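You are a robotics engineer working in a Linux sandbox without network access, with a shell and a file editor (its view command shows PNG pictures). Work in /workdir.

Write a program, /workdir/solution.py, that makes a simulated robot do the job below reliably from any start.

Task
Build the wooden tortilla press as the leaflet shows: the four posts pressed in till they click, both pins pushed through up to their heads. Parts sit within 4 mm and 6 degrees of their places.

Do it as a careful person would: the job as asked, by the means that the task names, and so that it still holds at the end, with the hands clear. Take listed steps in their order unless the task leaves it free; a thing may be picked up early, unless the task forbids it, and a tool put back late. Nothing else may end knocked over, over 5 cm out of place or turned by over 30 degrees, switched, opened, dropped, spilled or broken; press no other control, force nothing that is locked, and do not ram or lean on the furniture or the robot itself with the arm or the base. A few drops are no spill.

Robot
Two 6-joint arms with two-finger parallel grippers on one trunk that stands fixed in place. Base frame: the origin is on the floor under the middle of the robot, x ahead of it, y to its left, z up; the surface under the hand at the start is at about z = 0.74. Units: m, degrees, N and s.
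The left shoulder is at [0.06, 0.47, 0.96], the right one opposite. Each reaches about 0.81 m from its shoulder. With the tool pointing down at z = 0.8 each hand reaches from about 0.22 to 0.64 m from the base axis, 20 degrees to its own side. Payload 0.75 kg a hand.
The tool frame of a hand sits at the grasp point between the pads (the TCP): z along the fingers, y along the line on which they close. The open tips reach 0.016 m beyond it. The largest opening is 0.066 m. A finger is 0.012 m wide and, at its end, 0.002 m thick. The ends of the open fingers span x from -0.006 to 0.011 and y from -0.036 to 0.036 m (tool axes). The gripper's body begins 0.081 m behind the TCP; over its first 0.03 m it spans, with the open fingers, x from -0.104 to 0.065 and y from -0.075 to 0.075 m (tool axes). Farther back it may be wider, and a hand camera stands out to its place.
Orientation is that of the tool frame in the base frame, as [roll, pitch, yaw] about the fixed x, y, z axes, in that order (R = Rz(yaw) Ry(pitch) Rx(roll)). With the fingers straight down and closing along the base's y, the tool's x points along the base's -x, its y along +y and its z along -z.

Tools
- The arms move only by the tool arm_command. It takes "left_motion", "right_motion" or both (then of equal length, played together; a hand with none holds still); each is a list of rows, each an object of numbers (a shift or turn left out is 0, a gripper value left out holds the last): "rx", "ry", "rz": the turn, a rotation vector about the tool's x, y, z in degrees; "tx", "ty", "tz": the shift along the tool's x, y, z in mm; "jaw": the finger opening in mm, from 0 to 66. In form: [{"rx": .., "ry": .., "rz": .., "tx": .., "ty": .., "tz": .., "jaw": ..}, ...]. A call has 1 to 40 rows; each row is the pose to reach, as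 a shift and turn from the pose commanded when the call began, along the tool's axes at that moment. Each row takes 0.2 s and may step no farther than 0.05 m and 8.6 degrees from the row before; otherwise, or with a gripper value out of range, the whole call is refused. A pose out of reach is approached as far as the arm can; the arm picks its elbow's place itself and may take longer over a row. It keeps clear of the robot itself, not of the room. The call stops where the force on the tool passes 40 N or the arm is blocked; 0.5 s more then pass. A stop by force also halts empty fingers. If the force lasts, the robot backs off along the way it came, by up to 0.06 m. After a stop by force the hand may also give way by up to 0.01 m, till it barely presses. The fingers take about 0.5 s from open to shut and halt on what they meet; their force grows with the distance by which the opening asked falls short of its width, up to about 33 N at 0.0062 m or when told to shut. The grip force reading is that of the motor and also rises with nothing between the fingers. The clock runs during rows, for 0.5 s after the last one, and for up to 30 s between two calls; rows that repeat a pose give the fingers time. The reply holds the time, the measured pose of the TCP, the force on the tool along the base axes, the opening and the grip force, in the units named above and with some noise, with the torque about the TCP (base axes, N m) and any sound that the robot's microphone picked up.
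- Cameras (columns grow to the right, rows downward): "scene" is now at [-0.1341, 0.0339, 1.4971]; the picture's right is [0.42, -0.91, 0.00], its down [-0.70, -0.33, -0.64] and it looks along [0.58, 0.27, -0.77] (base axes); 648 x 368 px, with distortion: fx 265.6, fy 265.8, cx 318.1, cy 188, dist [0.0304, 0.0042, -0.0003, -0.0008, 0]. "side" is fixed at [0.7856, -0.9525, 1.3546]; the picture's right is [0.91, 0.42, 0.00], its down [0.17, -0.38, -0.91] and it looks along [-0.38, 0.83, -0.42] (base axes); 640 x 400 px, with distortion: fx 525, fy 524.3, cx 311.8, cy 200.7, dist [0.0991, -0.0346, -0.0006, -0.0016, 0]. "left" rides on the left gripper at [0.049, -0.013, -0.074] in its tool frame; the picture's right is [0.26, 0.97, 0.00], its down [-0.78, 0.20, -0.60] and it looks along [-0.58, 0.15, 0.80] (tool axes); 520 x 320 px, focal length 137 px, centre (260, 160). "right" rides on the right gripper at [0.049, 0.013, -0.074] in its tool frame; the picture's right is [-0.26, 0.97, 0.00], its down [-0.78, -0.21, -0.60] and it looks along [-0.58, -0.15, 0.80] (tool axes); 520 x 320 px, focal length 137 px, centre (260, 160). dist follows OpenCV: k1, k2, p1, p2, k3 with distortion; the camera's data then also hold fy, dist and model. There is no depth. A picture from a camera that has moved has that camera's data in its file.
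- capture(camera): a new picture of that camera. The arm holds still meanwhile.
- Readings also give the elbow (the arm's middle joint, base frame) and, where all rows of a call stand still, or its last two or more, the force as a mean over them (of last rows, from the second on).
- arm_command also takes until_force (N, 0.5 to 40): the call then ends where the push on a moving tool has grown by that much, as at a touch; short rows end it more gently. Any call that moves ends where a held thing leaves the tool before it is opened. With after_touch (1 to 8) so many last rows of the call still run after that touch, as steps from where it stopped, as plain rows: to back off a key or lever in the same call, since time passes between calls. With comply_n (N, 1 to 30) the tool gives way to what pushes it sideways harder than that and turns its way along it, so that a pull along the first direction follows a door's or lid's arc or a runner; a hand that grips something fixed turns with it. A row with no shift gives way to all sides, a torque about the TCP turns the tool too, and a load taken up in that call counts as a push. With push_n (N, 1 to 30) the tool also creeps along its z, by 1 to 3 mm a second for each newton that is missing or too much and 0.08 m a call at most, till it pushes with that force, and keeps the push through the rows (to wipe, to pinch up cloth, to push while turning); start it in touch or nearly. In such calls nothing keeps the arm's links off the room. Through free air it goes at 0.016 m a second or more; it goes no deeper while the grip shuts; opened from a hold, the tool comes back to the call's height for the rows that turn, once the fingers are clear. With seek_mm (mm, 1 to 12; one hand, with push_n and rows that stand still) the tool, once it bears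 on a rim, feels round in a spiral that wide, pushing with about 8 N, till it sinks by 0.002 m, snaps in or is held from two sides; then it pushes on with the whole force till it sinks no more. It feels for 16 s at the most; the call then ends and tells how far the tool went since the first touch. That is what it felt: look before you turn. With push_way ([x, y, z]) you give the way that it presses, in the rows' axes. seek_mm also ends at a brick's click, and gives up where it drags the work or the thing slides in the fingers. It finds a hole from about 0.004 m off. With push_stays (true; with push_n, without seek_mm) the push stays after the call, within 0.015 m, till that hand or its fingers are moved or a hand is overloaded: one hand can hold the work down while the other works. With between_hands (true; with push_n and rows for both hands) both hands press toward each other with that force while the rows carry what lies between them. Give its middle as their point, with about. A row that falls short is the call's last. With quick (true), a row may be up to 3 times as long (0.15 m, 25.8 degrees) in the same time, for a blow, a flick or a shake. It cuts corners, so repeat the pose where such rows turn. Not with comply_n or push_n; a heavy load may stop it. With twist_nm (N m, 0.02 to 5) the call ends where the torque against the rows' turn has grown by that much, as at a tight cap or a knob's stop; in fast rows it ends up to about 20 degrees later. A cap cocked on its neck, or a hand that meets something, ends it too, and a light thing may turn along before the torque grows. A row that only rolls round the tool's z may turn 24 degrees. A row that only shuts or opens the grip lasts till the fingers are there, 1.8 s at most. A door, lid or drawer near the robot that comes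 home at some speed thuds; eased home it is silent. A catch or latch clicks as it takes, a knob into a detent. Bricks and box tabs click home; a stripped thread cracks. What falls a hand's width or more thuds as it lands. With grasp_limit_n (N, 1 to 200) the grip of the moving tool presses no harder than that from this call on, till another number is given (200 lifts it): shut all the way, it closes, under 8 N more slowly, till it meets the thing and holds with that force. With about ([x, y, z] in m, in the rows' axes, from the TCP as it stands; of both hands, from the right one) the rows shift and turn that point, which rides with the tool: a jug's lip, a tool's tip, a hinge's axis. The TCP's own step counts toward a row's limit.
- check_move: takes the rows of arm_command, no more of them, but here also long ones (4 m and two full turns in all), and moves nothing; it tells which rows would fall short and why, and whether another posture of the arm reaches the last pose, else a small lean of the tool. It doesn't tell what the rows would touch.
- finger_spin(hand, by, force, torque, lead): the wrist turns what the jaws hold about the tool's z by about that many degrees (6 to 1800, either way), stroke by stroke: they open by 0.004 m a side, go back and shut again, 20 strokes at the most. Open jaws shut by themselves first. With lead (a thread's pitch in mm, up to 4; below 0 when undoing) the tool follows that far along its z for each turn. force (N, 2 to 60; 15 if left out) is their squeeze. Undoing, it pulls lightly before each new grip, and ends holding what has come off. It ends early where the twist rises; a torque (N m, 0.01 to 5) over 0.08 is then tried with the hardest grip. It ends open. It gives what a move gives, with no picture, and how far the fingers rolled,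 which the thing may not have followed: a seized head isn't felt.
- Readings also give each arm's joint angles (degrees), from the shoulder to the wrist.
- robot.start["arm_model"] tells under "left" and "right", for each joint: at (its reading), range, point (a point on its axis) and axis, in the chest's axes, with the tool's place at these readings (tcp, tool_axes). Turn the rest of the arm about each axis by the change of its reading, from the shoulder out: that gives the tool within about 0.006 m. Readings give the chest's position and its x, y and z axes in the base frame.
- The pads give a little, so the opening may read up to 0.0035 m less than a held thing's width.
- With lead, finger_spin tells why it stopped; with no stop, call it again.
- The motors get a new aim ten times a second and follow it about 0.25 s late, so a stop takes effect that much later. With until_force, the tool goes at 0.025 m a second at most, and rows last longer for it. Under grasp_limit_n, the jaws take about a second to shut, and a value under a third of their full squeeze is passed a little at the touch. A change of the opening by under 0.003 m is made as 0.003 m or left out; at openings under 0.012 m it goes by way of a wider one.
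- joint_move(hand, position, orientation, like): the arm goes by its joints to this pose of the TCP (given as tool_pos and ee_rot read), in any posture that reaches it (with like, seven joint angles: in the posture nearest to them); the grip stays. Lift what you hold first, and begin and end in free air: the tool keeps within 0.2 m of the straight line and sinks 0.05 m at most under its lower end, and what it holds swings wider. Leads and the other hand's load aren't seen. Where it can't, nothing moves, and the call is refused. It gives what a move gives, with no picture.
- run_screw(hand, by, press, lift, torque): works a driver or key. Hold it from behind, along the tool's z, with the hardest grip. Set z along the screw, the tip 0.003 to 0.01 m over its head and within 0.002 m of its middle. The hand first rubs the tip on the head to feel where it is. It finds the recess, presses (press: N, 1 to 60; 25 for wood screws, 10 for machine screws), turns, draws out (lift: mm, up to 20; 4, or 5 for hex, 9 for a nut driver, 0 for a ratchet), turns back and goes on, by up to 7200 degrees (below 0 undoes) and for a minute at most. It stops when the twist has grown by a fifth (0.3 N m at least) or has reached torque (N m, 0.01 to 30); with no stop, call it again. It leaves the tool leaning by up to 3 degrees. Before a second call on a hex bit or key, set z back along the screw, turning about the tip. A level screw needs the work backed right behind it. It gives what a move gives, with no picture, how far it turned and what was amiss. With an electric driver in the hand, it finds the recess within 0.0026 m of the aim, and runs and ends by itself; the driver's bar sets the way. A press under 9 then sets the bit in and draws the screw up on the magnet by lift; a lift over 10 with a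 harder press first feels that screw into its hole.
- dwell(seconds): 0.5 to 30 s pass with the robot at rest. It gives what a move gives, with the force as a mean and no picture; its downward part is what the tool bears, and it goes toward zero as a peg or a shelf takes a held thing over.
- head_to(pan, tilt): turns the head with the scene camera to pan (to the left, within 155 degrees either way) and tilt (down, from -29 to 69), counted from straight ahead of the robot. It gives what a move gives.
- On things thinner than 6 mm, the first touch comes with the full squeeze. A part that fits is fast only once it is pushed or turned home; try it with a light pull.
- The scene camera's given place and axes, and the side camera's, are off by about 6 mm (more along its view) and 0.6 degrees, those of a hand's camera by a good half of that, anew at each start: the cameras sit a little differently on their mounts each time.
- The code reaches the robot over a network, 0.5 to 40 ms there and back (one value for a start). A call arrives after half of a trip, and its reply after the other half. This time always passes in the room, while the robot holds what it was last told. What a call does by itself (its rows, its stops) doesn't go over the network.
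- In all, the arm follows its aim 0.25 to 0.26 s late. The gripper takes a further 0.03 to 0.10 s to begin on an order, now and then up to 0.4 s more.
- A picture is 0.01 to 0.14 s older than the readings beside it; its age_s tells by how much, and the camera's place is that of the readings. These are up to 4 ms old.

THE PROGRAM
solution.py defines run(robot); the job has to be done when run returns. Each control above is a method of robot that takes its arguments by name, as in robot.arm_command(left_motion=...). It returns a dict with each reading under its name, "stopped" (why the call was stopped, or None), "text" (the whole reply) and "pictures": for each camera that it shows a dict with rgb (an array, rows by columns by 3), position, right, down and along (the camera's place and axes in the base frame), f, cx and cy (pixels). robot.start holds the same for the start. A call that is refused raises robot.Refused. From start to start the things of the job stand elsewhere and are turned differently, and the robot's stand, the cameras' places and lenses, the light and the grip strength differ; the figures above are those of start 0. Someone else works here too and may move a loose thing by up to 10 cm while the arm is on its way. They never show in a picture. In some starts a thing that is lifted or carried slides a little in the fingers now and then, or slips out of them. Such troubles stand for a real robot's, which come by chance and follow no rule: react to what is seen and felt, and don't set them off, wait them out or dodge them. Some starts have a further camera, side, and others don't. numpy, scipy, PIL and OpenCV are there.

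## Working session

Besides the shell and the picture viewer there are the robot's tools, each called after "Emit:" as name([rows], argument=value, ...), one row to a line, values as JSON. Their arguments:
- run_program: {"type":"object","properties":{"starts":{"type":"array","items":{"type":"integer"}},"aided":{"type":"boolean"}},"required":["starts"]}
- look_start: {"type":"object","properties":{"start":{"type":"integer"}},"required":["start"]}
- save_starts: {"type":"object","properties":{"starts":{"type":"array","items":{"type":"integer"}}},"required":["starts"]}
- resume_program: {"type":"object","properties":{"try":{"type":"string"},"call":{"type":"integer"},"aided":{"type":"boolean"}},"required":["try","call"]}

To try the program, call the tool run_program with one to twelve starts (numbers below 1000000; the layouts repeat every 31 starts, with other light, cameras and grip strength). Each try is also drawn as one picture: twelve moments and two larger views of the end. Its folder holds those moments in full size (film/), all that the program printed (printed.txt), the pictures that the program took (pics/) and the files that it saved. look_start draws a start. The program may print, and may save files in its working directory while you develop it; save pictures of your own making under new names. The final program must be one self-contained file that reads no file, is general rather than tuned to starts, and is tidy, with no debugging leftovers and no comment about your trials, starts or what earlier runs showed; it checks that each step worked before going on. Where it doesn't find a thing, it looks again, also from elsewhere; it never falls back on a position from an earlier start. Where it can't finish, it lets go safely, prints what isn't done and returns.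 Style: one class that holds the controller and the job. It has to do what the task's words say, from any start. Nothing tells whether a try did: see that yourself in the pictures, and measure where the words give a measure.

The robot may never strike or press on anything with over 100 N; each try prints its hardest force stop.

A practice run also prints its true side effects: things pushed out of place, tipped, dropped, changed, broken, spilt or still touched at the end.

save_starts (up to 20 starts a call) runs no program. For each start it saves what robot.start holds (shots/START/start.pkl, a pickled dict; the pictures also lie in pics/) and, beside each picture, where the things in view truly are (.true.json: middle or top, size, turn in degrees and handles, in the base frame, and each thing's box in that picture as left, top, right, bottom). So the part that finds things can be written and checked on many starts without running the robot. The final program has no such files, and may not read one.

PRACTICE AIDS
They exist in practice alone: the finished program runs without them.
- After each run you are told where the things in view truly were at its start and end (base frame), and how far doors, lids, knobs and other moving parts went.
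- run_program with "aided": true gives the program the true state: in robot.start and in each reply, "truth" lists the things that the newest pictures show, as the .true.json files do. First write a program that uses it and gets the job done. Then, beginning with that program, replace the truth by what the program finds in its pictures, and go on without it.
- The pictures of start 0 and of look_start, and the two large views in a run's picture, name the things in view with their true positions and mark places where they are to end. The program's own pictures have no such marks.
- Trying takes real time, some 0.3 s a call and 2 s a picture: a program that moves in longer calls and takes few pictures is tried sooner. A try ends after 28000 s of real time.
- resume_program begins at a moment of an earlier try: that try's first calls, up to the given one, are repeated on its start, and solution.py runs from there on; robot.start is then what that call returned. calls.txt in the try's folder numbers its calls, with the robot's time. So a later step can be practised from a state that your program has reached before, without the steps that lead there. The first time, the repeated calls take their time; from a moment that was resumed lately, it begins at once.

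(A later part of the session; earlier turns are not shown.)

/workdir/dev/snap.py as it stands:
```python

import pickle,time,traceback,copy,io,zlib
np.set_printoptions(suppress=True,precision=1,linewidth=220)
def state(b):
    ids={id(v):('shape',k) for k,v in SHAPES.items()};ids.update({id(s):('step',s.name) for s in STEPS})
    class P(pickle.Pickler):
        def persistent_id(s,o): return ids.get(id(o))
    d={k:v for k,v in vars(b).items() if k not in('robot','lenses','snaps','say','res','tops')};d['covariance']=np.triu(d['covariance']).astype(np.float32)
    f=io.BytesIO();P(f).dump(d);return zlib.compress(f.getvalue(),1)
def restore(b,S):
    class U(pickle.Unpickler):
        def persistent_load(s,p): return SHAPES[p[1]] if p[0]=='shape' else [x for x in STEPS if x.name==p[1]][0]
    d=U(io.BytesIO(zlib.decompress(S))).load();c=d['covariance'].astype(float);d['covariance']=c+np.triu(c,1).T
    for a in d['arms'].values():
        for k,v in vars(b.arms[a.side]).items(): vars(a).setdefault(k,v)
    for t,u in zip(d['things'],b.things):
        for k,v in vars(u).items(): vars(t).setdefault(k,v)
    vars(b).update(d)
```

```bash
cd /workdir && awk '$1>=655 && $1<=745' runs/024_start113/log.txt | cut -c1-210
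```

```text
655   982   look left *lever:0.90/131(0.6mm 0.3d)
656   986 approach left lever
658   990   look left *lever:0.96/134(0.4mm 0.3d) *base:0.95/24(0.5mm 0.2d)
658   990      mid est [-11.   -1.1 137.2] true [-11.2  -0.6 135. ] yaw 0 tilt 1 base [0.469, 0.284] 7.0
658   990 enter left
660   991   look left *lever:0.87/133(0.1mm 0.1d) *base:0.96/27(0.6mm 0.3d)
660   991      mid est [ -9.2  -0.2 114.6] true [ -9.1   0.1 113. ] yaw 1 tilt 1 base [0.469, 0.284] 7.0
662   994   adv to 21 F0: off [-0.   0.5 21. ] rot [-0.2  0.   0.2] F [1.3 0.6 0.4] w 29.1
663   994   adv to 18 F1: off [-1.7  0.3 16.7] rot [-0.3  0.5  0.3] F [ 0.9 -0.3 -0.3] w 29.1
664   994   look left *lever:0.95/135(0.2mm 0.1d) *base:0.94/38(0.5mm 0.3d)
664   994 lower left
666   996   look left *lever:0.97/135(0.2mm 0.1d) *base:0.97/34(0.4mm 0.2d)
666   996      mid est [-9.9 -0.7 84. ] true [-10.    0.2  83. ] yaw 0 tilt 1 base [0.469, 0.284] 7.0
667   997   adv to -2 F0: off [-0.5 -0.   0.7] rot [-0.   0.1  0. ] F [-1.8  1.   4.5] w 29.1
667   997 release left
672  1004   look left *lever:0.89/334(1.5mm 1.0d) *base:0.90/112(0.4mm 0.1d)
672  1004 appraised lever True off [-1.2 -0.3 -0.5] rot [-0.8  0.2 -0.2] mid est [-10.5   0.1  79.9] true [-10.    0.2  79. ] yaw 0 tilt 0 base [0.469, 0.284] 7.0
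672  1004 ATTEMPT pin of the lever
672  1004 pick pin left
674  1008   look left *pin:0.98/104(0.6mm 1.0d)
676  1010   look left *pin:0.82/112(0.9mm 0.7d)
679  1013   close: miss [ 0.1  0.  -1.4 -0.   0.2 -0. ] grip at [-3.1 40.  11.6] z [ 0.3  0.  -1. ] w 0.0078 cost 1.8
680  1014   closed 6.4 32.8
681  1016 INJECT drop pin [309.  -92.4 796.7]
683  1017 SETBACK the pin has slipped @ carry_out > insert > fetch > pick_up > pick > pick > glide > follow > play > command > command > order
683  1017 ATTEMPT pin of the lever
683  1017 recover
683  1017 withdraw left
685  1019 withdraw right
687  1021 locate pin
687  1021 confirm pin
690  1029   look right 
690  1029   detect pin 0.79 [296.9 -87.1 765.2] [7mm 123d]
690  1029 pick pin left
694  1040   look left *pin:0.60/142(4.1mm 9.5d)
698  1043   look left *pin:0.63/141(1.4mm 4.1d)
703  1049   close: miss [0.2 0.3 1.7 0.  0.2 0.1] grip at [  0. -12.   6.] z [ 0.  0. -1.] w 0.0185 cost 2.3
704  1050   closed 17.6 33.5
706  1051   look left 
706  1051 approach left pin of the lever
708  1055   look left *base:0.93/81(1.0mm 0.1d)
708  1055      mid est [104.  -96.9  82.7] true [ 104.  -104.5   83. ] yaw -88 tilt 89 base [0.469, 0.284] 7.0
708  1055 spot right pin base
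708  1055 enter left
710  1056   look left *base:0.87/91(0.7mm 0.2d)
710  1056      mid est [101.8 -86.8  78.7] true [100.4 -92.9  79. ] yaw -86 tilt 90 base [0.469, 0.284] 7.0
714  1061   adv to 72 F0: off [  0.2 -72.   -0. ] rot [ 0.  -0.1  0.1] F [ 8.1 -5.8 -0.4] w 17.4
715  1062   adv to 69 F1: off [  1.3 -69.2   0.1] rot [ 0.2 -0.2 -0.2] F [ 7.4 -8.4 -2.9] w 17.4
716  1062   look left *base:0.93/94(1.2mm 0.1d)
716  1062 slide left 
717  1064   adv to 58 F0: off [ -2.9 -68.6   0.5] rot [-0.6 -0.6 -0.9] F [  8.3 -10.4  -2.3] w 17.4
718  1064   look left *base:0.99/60(0.4mm 0.1d)
719  1065   adv to 58 F2: off [  5.9 -45.3   2.4] rot [ 0.9 -0.4  0.8] F [ 5.1 -3.3 -1.7] w 17.6
720  1065   look left *base:0.92/88(0.3mm 0.2d)
720  1065 release left
725  1070   look left *base:0.99/134(1.1mm 0.1d) *pin:0.09/62(0.3mm 0.1d)[63mm 62d]
727  1073   look left *base:0.79/88(0.9mm 0.1d) *pin:0.12/64(0.1mm 0.0d)[63mm 62d]
729  1075   look left *base:0.75/101(0.4mm 0.1d) *pin:0.10/62(1.0mm 0.2d)[63mm 62d]
729  1075 appraised pin of the lever False off [ -0.  -47.5   1.5] rot [ 3.6 -0.  -0. ] mid est [101.7 -47.   78.5] true [ 87.9 -35.6  19. ] yaw 62 tilt 38 base [0.469, 0.287] 8.0
729  1075 SETBACK the pin of the lever has not stayed in its place @ carry_out > appraise > appraise
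729  1075 ATTEMPT pin of the lever
729  1075 recover
729  1075 withdraw left
731  1077 withdraw right
733  1079 locate pin
733  1079 confirm pin
735  1080   look left 
735  1080   detect pin 0.90 [560.7 260.1 768.8] [13mm 9d]
737  1084   look left 
737  1084   detect pin 0.87 [565.5 266.9 767.3] [15mm 26d]
737  1084 SETBACK no way to handle the pin @ carry_out > insert > fetch > pick_up
737  1084 ATTEMPT pin of the lever
737  1084 recover
737  1084 withdraw left
740  1091 withdraw right
742  1092 locate pin
742  1092 confirm pin
744  1094   look left 
744  1094   detect pin 0.88 [565.3 270.1 768.7] [14mm 8d]
744  1094 SETBACK no way to handle the pin @ carry_out > insert > fetch > pick_up
744  1094 ATTEMPT pin of the lever
744  1094 recover
744  1094 withdraw left
```

```bash
cd /workdir && F=3 W=170,120 N=3 ./py dev/view.py 024_start105:529:pin 024_start105:540:pin 024_start105:542:pin 024_start105:548:pin 024_start105:551:pin 024_start105:555:pin 024_start113:690:pin 024_start113:694:pin 024_start113:698:pin 024_start113:706:pin 024_start113:716:pin 024_start113:720:pin 2>&1 | tail -3
```

```text
(no output)
```

View /workdir/tmp/m.png

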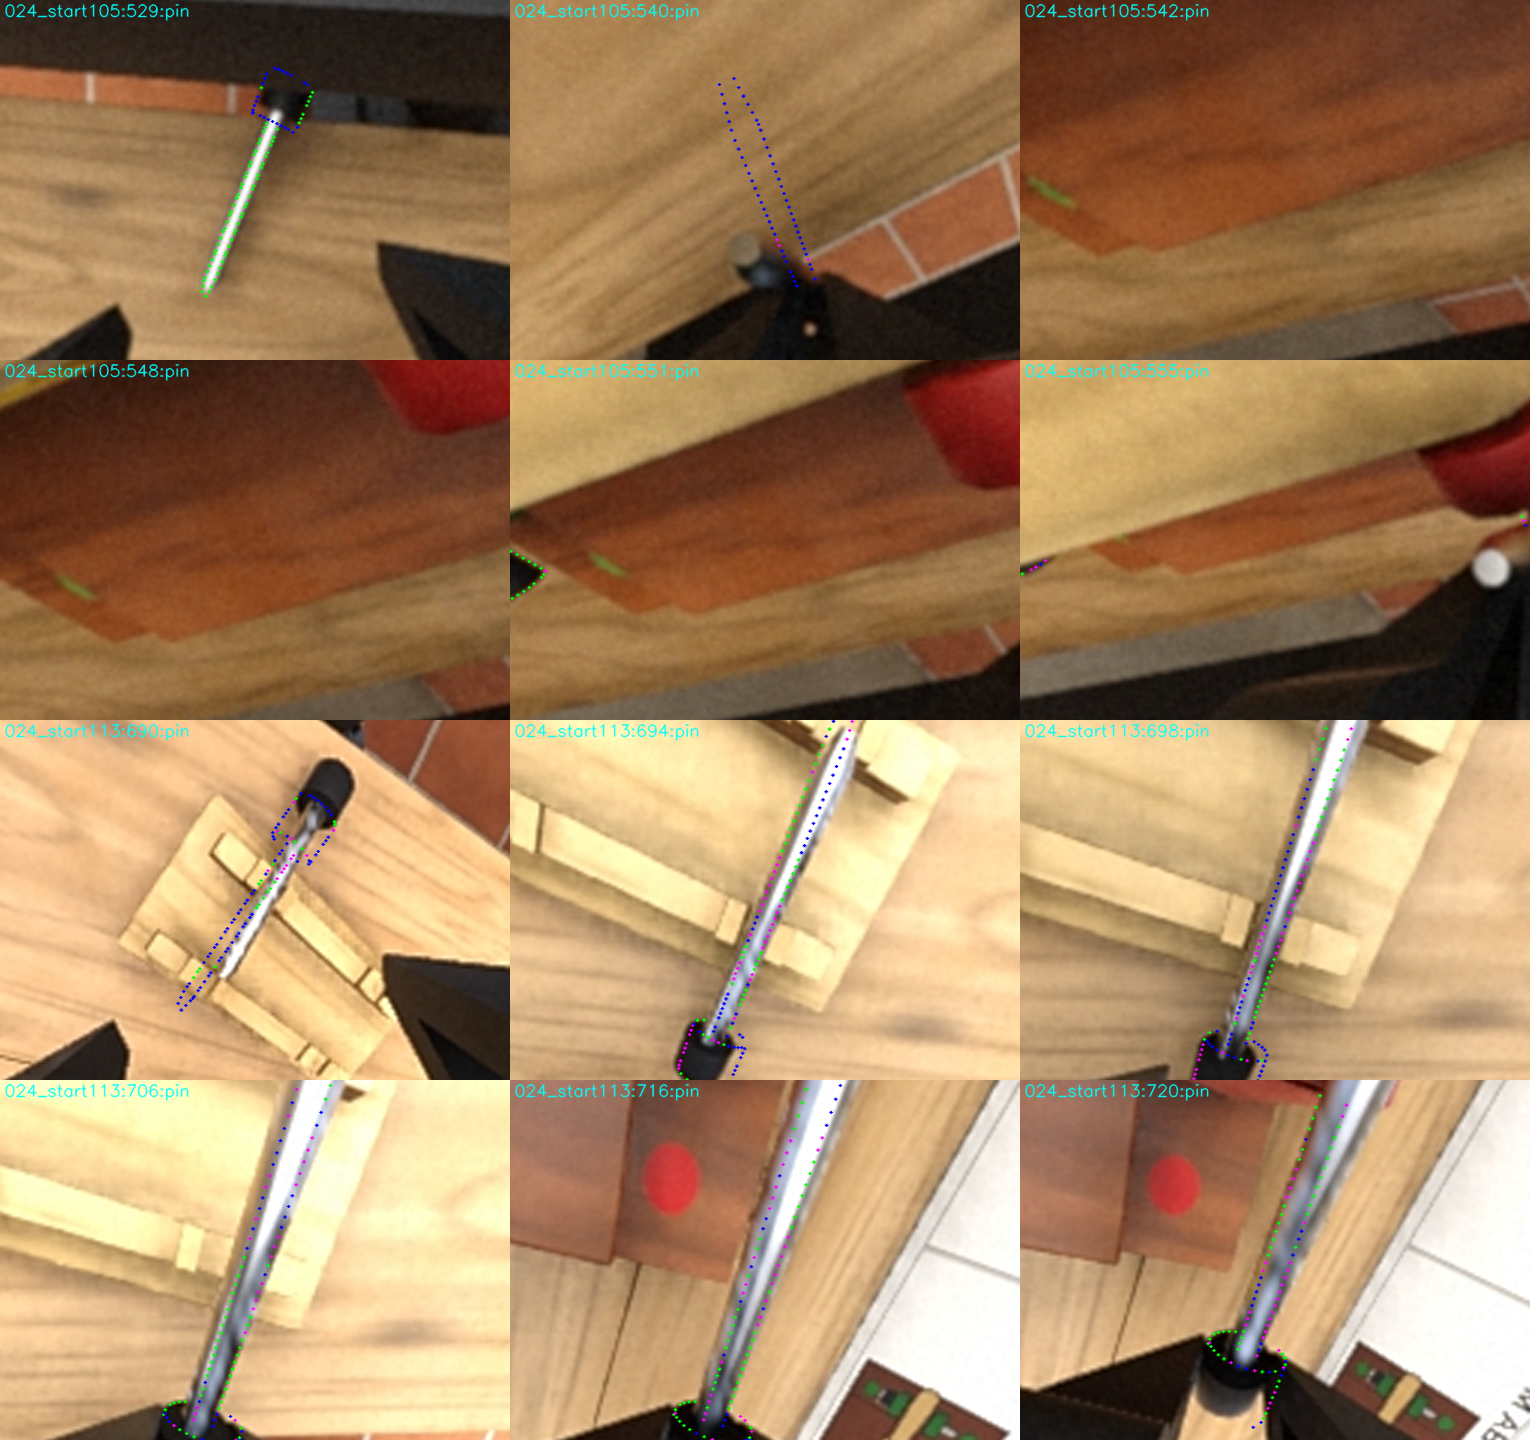

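```bash
cd /workdir && cat dev/why.py; F=2 W=260,200 N=3 ./py dev/view.py 024_start105:581:all 024_start105:587:all 024_start113:744:all 2>&1 | tail -3; grep -n "SETBACK\|INJECT" runs/024_start102/log.txt | cut -c1-150
```

```text
import sys
from dev.view import *
for a in sys.argv[1:]:
    run,n=a.split(':');n=int(n);b=top(run,n);step=b.left_to_do()[0]
    print('==',a,step.name,'wall',b.wall,'errors',{s:x.errors[:6].round(1).tolist() for s,x in b.arms.items()})
    parts=[t for t in b.things if t.kind==step.kind and t.parent is None];on=b.onward(step,parts[0])
    print(' onward',{s:(round(float(c.min()),1),int(np.isfinite(c).sum())) for s,c in on.items()},'direct',{s:round(float(b.place_costs(x,step,parts[0]).min()),1) for s,x in b.arms.items()})
    for p in parts:
        zero={s:np.zeros(len(p.shape.grips)) for s in b.arms}
        print(' part',b.middle(p),'yaw',np.degrees(np.arctan2(b.pose(p)[1,2],b.pose(p)[0,2])).round(),'up',b.pose(p)[2,:3],'pick',b.plan_pick(p,on).cost,'any pick',b.plan_pick(p,zero).cost,'drags',p.drags)
        H=b.drag_holds(p);print('  holds',[(h.arm.side,h.opening,len(h.cost),h.cost.min().round(1)) for h in H])
        R=b.drag_routes(p);print('  routes',len(R),[round(r.cost,1) for r in R[:200:20]])
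        r=b.plan_drag(p,on,1000);print('  drag',r and (r.cost,r.first,r.whole,r.hold.cost))
80: 78   187 SETBACK the tall post is nowhere to be seen @ carry_out > insert > fetch > survey > locate
139:119   269 INJECT drop short post [455.  -65.7 843.3]
140:121   271 SETBACK the short post has slipped @ carry_out > insert > fetch > hand_over > travel > travel_to > follow > play > command > command > o
194:196   372 INJECT drop short post [373.2 -50.5 816.8]
195:198   374 SETBACK the short post has slipped @ carry_out > insert > fetch > hand_over > travel > travel_to > follow > play > command > command > o
218:232   418 INJECT base shift [-8.6 86.6  0. ]
221:234   422 SETBACK base not where expected @ carry_out > insert > approach > approach > observe > observe > check > doubt_about
320:326   612 SETBACK the base is nowhere to be seen @ recover > locate
439:452   845 INJECT drop tall post [440.8  58.5 758.8]
440:454   847 SETBACK the tall post has slipped @ carry_out > insert > fetch > pick_up > pick > pick > glide > follow > play > command > command > ord
532:587  1055 INJECT drop plate [327.6 511.3 798. ]
533:589  1057 SETBACK the plate has slipped @ carry_out > insert > fetch > pick_up > pick > pick > glide > follow > play > command > command > order
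623:701  1204 INJECT drop block [ 292.3 -205.5  795.4]
624:703  1206 SETBACK the block has slipped @ carry_out > insert > fetch > pick_up > pick > pick > glide > follow > play > command > command > order
692:791  1316 INJECT drop pin [262.  -96.  775.6]
718:819  1345 SETBACK the pin of the lever has not stayed in its place @ carry_out > appraise > appraise
732:831  1362 SETBACK no room to grip the pin @ carry_out > insert > fetch > pick_up > pick > pick > take
737:836  1367 SETBACK no way to handle the pin @ carry_out > insert > fetch > pick_up
750:852  1395 SETBACK the grip on the pin is 0 mm wide @ carry_out > insert > fetch > pick_up > pick > pick > take > close_on > close_on
763:868  1417 SETBACK the grip on the pin is 0 mm wide @ carry_out > insert > fetch > pick_up > pick > pick > take > close_on > close_on
776:880  1440 SETBACK no room to grip the pin @ carry_out > insert > fetch > pick_up > pick > pick > take
785:896  1456 SETBACK the grip on the pin is 0 mm wide @ carry_out > insert > fetch > pick_up > pick > pick > take > close_on > close_on
813:931  1524 SETBACK the grip on the pin is 0 mm wide @ carry_out > insert > fetch > pick_up > pick > pick > take > close_on > close_on
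825:943  1544 SETBACK no room to grip the pin @ carry_out > insert > fetch > pick_up > pick > pick > take
854:982  1604 SETBACK base not where expected @ carry_out > insert > approach > approach > observe > observe > check > doubt_about
901:1025  1680 SETBACK the pin of the lever does not go on @ carry_out > insert > complete > slide
```

View /workdir/tmp/m.png

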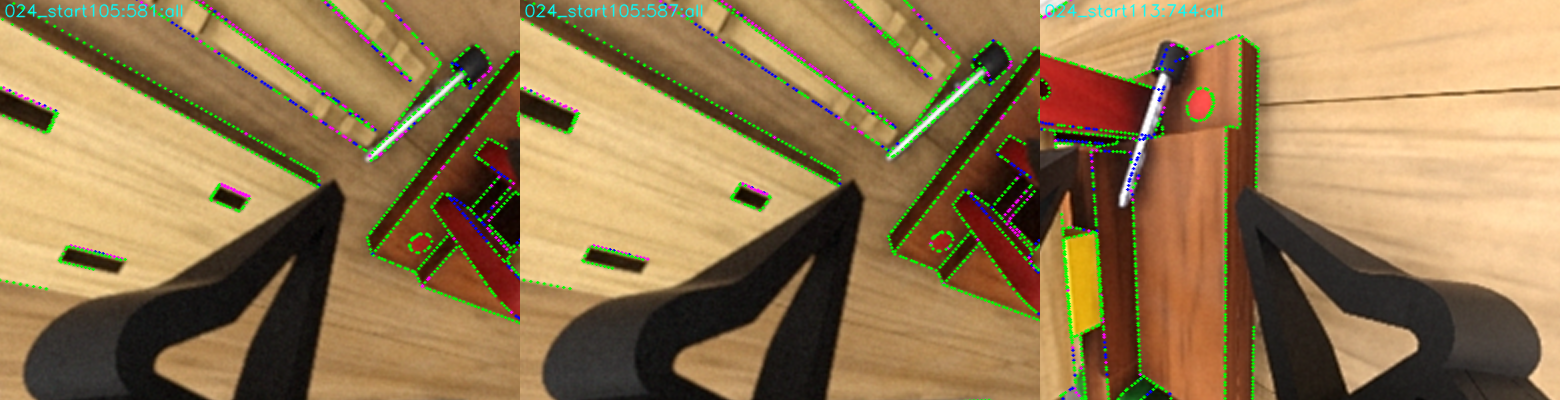

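```bash
cd /workdir && sed -i "s/'wall',b.wall,//" dev/why.py && ./py dev/why.py 024_start105:587 024_start113:744; awk '$1>=780 && $1<=900' runs/024_start102/log.txt | cut -c1-200
```

```text
== 024_start105:587 pin of the lever errors {'left': [0.7, 0.1, -0.7, -0.3, 3.6, 3.2], 'right': [1.9, 0.0, -0.5, -3.5, -1.2, 6.0]}
 onward {'left': (1.4, 4944), 'right': (1.4, 4944)} direct {'left': 1.4, 'right': 1.4}
 part [ 0.3 -0.1  0.7] yaw 174.0 up [-0.  0.  1.] pick inf any pick inf drags 0
  holds []
  routes 97 [np.float64(0.6), np.float64(3.1), np.float64(5.3), np.float64(5.9), np.float64(6.4)]
  drag None
== 024_start113:744 pin of the lever errors {'left': [-0.7, 0.1, -0.3, 1.3, 0.3, -0.3], 'right': [-0.3, -0.2, -0.0, 0.1, 1.1, 2.7]}
 onward {'left': (1.6, 4944), 'right': (5.1, 4632)} direct {'left': 1.6, 'right': inf}
 part [0.6 0.3 0.8] yaw 153.0 up [ 0.  -0.1  1. ] pick inf any pick inf drags 0
  holds []
  routes 425 [np.float64(1.1), np.float64(3.3), np.float64(4.6), np.float64(5.5), np.float64(5.9), np.float64(6.7), np.float64(7.2), np.float64(7.6), np.float64(7.9), np.float64(8.1)]
  drag None
780  1303   look left *lever:0.94/260(2.7mm 0.4d) *base:0.97/157(0.7mm 0.0d)
780  1303 appraised lever True off [-0.5 -0.4 -2.1] rot [0.4 0.4 0.2] mid est [-9.8 -0.8 78.6] true [-8.2 -1.1 79. ] yaw 0 tilt 0 base [0.376, 0.223] 158.0
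780  1303 ATTEMPT pin of the lever
780  1303 pick pin left
782  1308   look left *pin:0.98/117(1.4mm 0.4d)
784  1309   look left *pin:0.92/122(0.8mm 0.3d)
789  1314   close: miss [-0.7  0.8  0.6 -0.   0.2  0. ] grip at [-3.1 40.  11.6] z [ 0.3  0.  -1. ] w 0.0078 cost 1.6
790  1315   closed 6.6 29.9
791  1316 INJECT drop pin [262.  -96.  775.6]
794  1318   look left rest:0.30/380[8mm 3d]
794  1318 approach left pin of the lever
796  1323   look left *base:0.99/198(0.6mm 0.0d)
796  1323      mid est [102.9 -96.7  84.7] true [ 108.1 -112.7   69. ] yaw 7 tilt 20 base [0.376, 0.223] 158.0
796  1323 spot right pin base
796  1323 enter left
798  1324   look left *base:0.98/206(0.2mm 0.2d)
798  1324      mid est [101.2 -85.3  81.3] true [ 106.8 -101.4   66. ] yaw 6 tilt 19 base [0.376, 0.223] 158.0
800  1327   adv to 72 F0: off [ -1.3 -72.3  -0.6] rot [-0.1  0.2  0.1] F [ 2.3 -0.5  0.1] w 6.6
801  1328   adv to 69 F1: off [ -1.4 -62.9   5.4] rot [0.8 0.5 0.2] F [ 0.2 -0.7 -3. ] w 6.6
802  1328   look left *base:0.98/205(0.4mm 0.1d)
802  1328 slide left 
803  1330   adv to 50 F0: off [ -0.4 -55.   -0.5] rot [-0.7 -0.4  0.3] F [ 4.9 -4.6  0.7] w 6.6
804  1330   look left *base:0.93/271(1.2mm 0.2d)
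805  1332   adv to 50 F0: off [ -2.8 -56.3   2.8] rot [-0.5  0.7  0.4] F [-4.7 -3.9 -0.9] w 6.6
806  1332   look left *base:0.96/206(0.9mm 0.5d)
807  1333   adv to 50 F2: off [ -0.6 -47.2   0.3] rot [ 0.8 -0.   0.9] F [ 3.  -5.1 -0.8] w 6.6
808  1333   look left *base:0.88/267(1.1mm 0.2d)
809  1335   adv to 50 F2: off [ -1.9 -46.5   4. ] rot [0.8 0.5 0.9] F [-2.6 -4.1 -3.3] w 6.6
810  1335   look left *base:0.86/258(1.2mm 0.2d)
810  1335 release left
815  1340   look left *base:0.94/177(0.7mm 0.1d) *pin:0.18/73(8.9mm 4.9d)[60mm 132d]
817  1343   look left *base:0.98/200(0.5mm 0.1d) *pin:0.11/80(1.3mm 0.9d)[60mm 132d]
819  1345   look left *base:0.95/120(0.4mm 0.2d) *pin:0.29/81(3.1mm 2.5d)[60mm 132d]
819  1345 appraised pin of the lever False off [  0.  -51.8   1.4] rot [ 4.2 -0.   0. ] mid est [101.7 -51.3  78. ] true [ 83.6 -34.   21. ] yaw 47 tilt 117 base [0.371, 0.214] 163.0
819  1345 SETBACK the pin of the lever has not stayed in its place @ carry_out > appraise > appraise
819  1345 ATTEMPT pin of the lever
819  1345 recover
819  1345 withdraw left
821  1347 withdraw right
823  1348 locate pin
823  1348 confirm pin
825  1350   look left 
825  1350   detect pin 0.88 [308.7 268.9 784.3] [8mm 162d]
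827  1353   look left 
827  1353   detect pin 0.78 [304.  263.8 768.8] [16mm 164d]
827  1353 pick pin left
829  1360   look left *pin:0.79/58(3.9mm 13.2d)
831  1362   look left *pin:0.83/68(1.0mm 2.6d) rest:0.42/51[7mm 2d]
831  1362 SETBACK no room to grip the pin @ carry_out > insert > fetch > pick_up > pick > pick > take
831  1362 ATTEMPT pin of the lever
831  1362 recover
831  1362 withdraw left
834  1366 withdraw right
836  1367 SETBACK no way to handle the pin @ carry_out > insert > fetch > pick_up
836  1367 ATTEMPT pin of the lever
836  1367 recover
836  1367 withdraw left
839  1372 withdraw right
841  1373 locate pin
841  1373 confirm pin
843  1377   look left 
843  1377   detect pin 0.85 [311.3 266.9 783.8] [11mm 155d]
843  1377 pick pin left
846  1389   look left *pin:0.84/73(3.0mm 3.2d)
848  1391   look left *pin:0.89/58(1.5mm 1.4d)
851  1394   close: miss [-0.6 -0.2  0.3  0.1  0.  -0.2] grip at [  2.7 -18.   10.2] z [-0.2  0.3 -0.9] w 0.0185 cost 5.1
852  1395 SETBACK the grip on the pin is 0 mm wide @ carry_out > insert > fetch > pick_up > pick > pick > take > close_on > close_on
852  1395 ATTEMPT pin of the lever
852  1395 recover
852  1395 withdraw left
855  1399 withdraw right
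857  1400 locate pin
857  1400 confirm pin
859  1405   look left 
859  1405   detect pin 0.77 [310.5 267.9 783.4] [8mm 161d]
859  1405 pick pin left
861  1410   look left *pin:0.66/86(0.5mm 0.7d)
863  1412   look left *pin:0.59/94(0.8mm 1.2d)
867  1416   close: miss [-0.  -0.8  0.3  0.1 -0.  -0.2] grip at [ -6.3 -10.2  10.9] z [ 0.5  0.3 -0.8] w 0.0185 cost 3.5
868  1417 SETBACK the grip on the pin is 0 mm wide @ carry_out > insert > fetch > pick_up > pick > pick > take > close_on > close_on
868  1417 ATTEMPT pin of the lever
868  1417 recover
868  1417 withdraw left
871  1420 withdraw right
873  1422 locate pin
873  1422 confirm pin
875  1425   look left 
875  1425      cpu detect 3.3
875  1425   detect pin 0.72 [308.4 268.2 784. ] [7mm 175d]
875  1425 pick pin left
878  1438   look left *pin:0.72/117(3.4mm 10.0d)
880  1440   look left *pin:0.68/123(10.1mm 5.2d)
880  1440 SETBACK no room to grip the pin @ carry_out > insert > fetch > pick_up > pick > pick > take
880  1440 ATTEMPT pin of the lever
880  1440 recover
880  1440 withdraw left
883  1444 withdraw right
885  1445 pick pin left
887  1448   look left *pin:0.81/127(4.3mm 9.4d)
889  1450   look left *pin:0.77/140(1.9mm 2.9d)
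895  1456   close: miss [-0.2  0.6 -0.6  0.2  0.1  0. ] grip at [ -5.3 -15.    9.1] z [ 0.5  0.3 -0.8] w 0.0185 cost 5.9
896  1456 SETBACK the grip on the pin is 0 mm wide @ carry_out > insert > fetch > pick_up > pick > pick > take > close_on > close_on
896  1456 ATTEMPT pin of the lever
896  1456 recover
896  1456 withdraw left
899  1460 withdraw right
```

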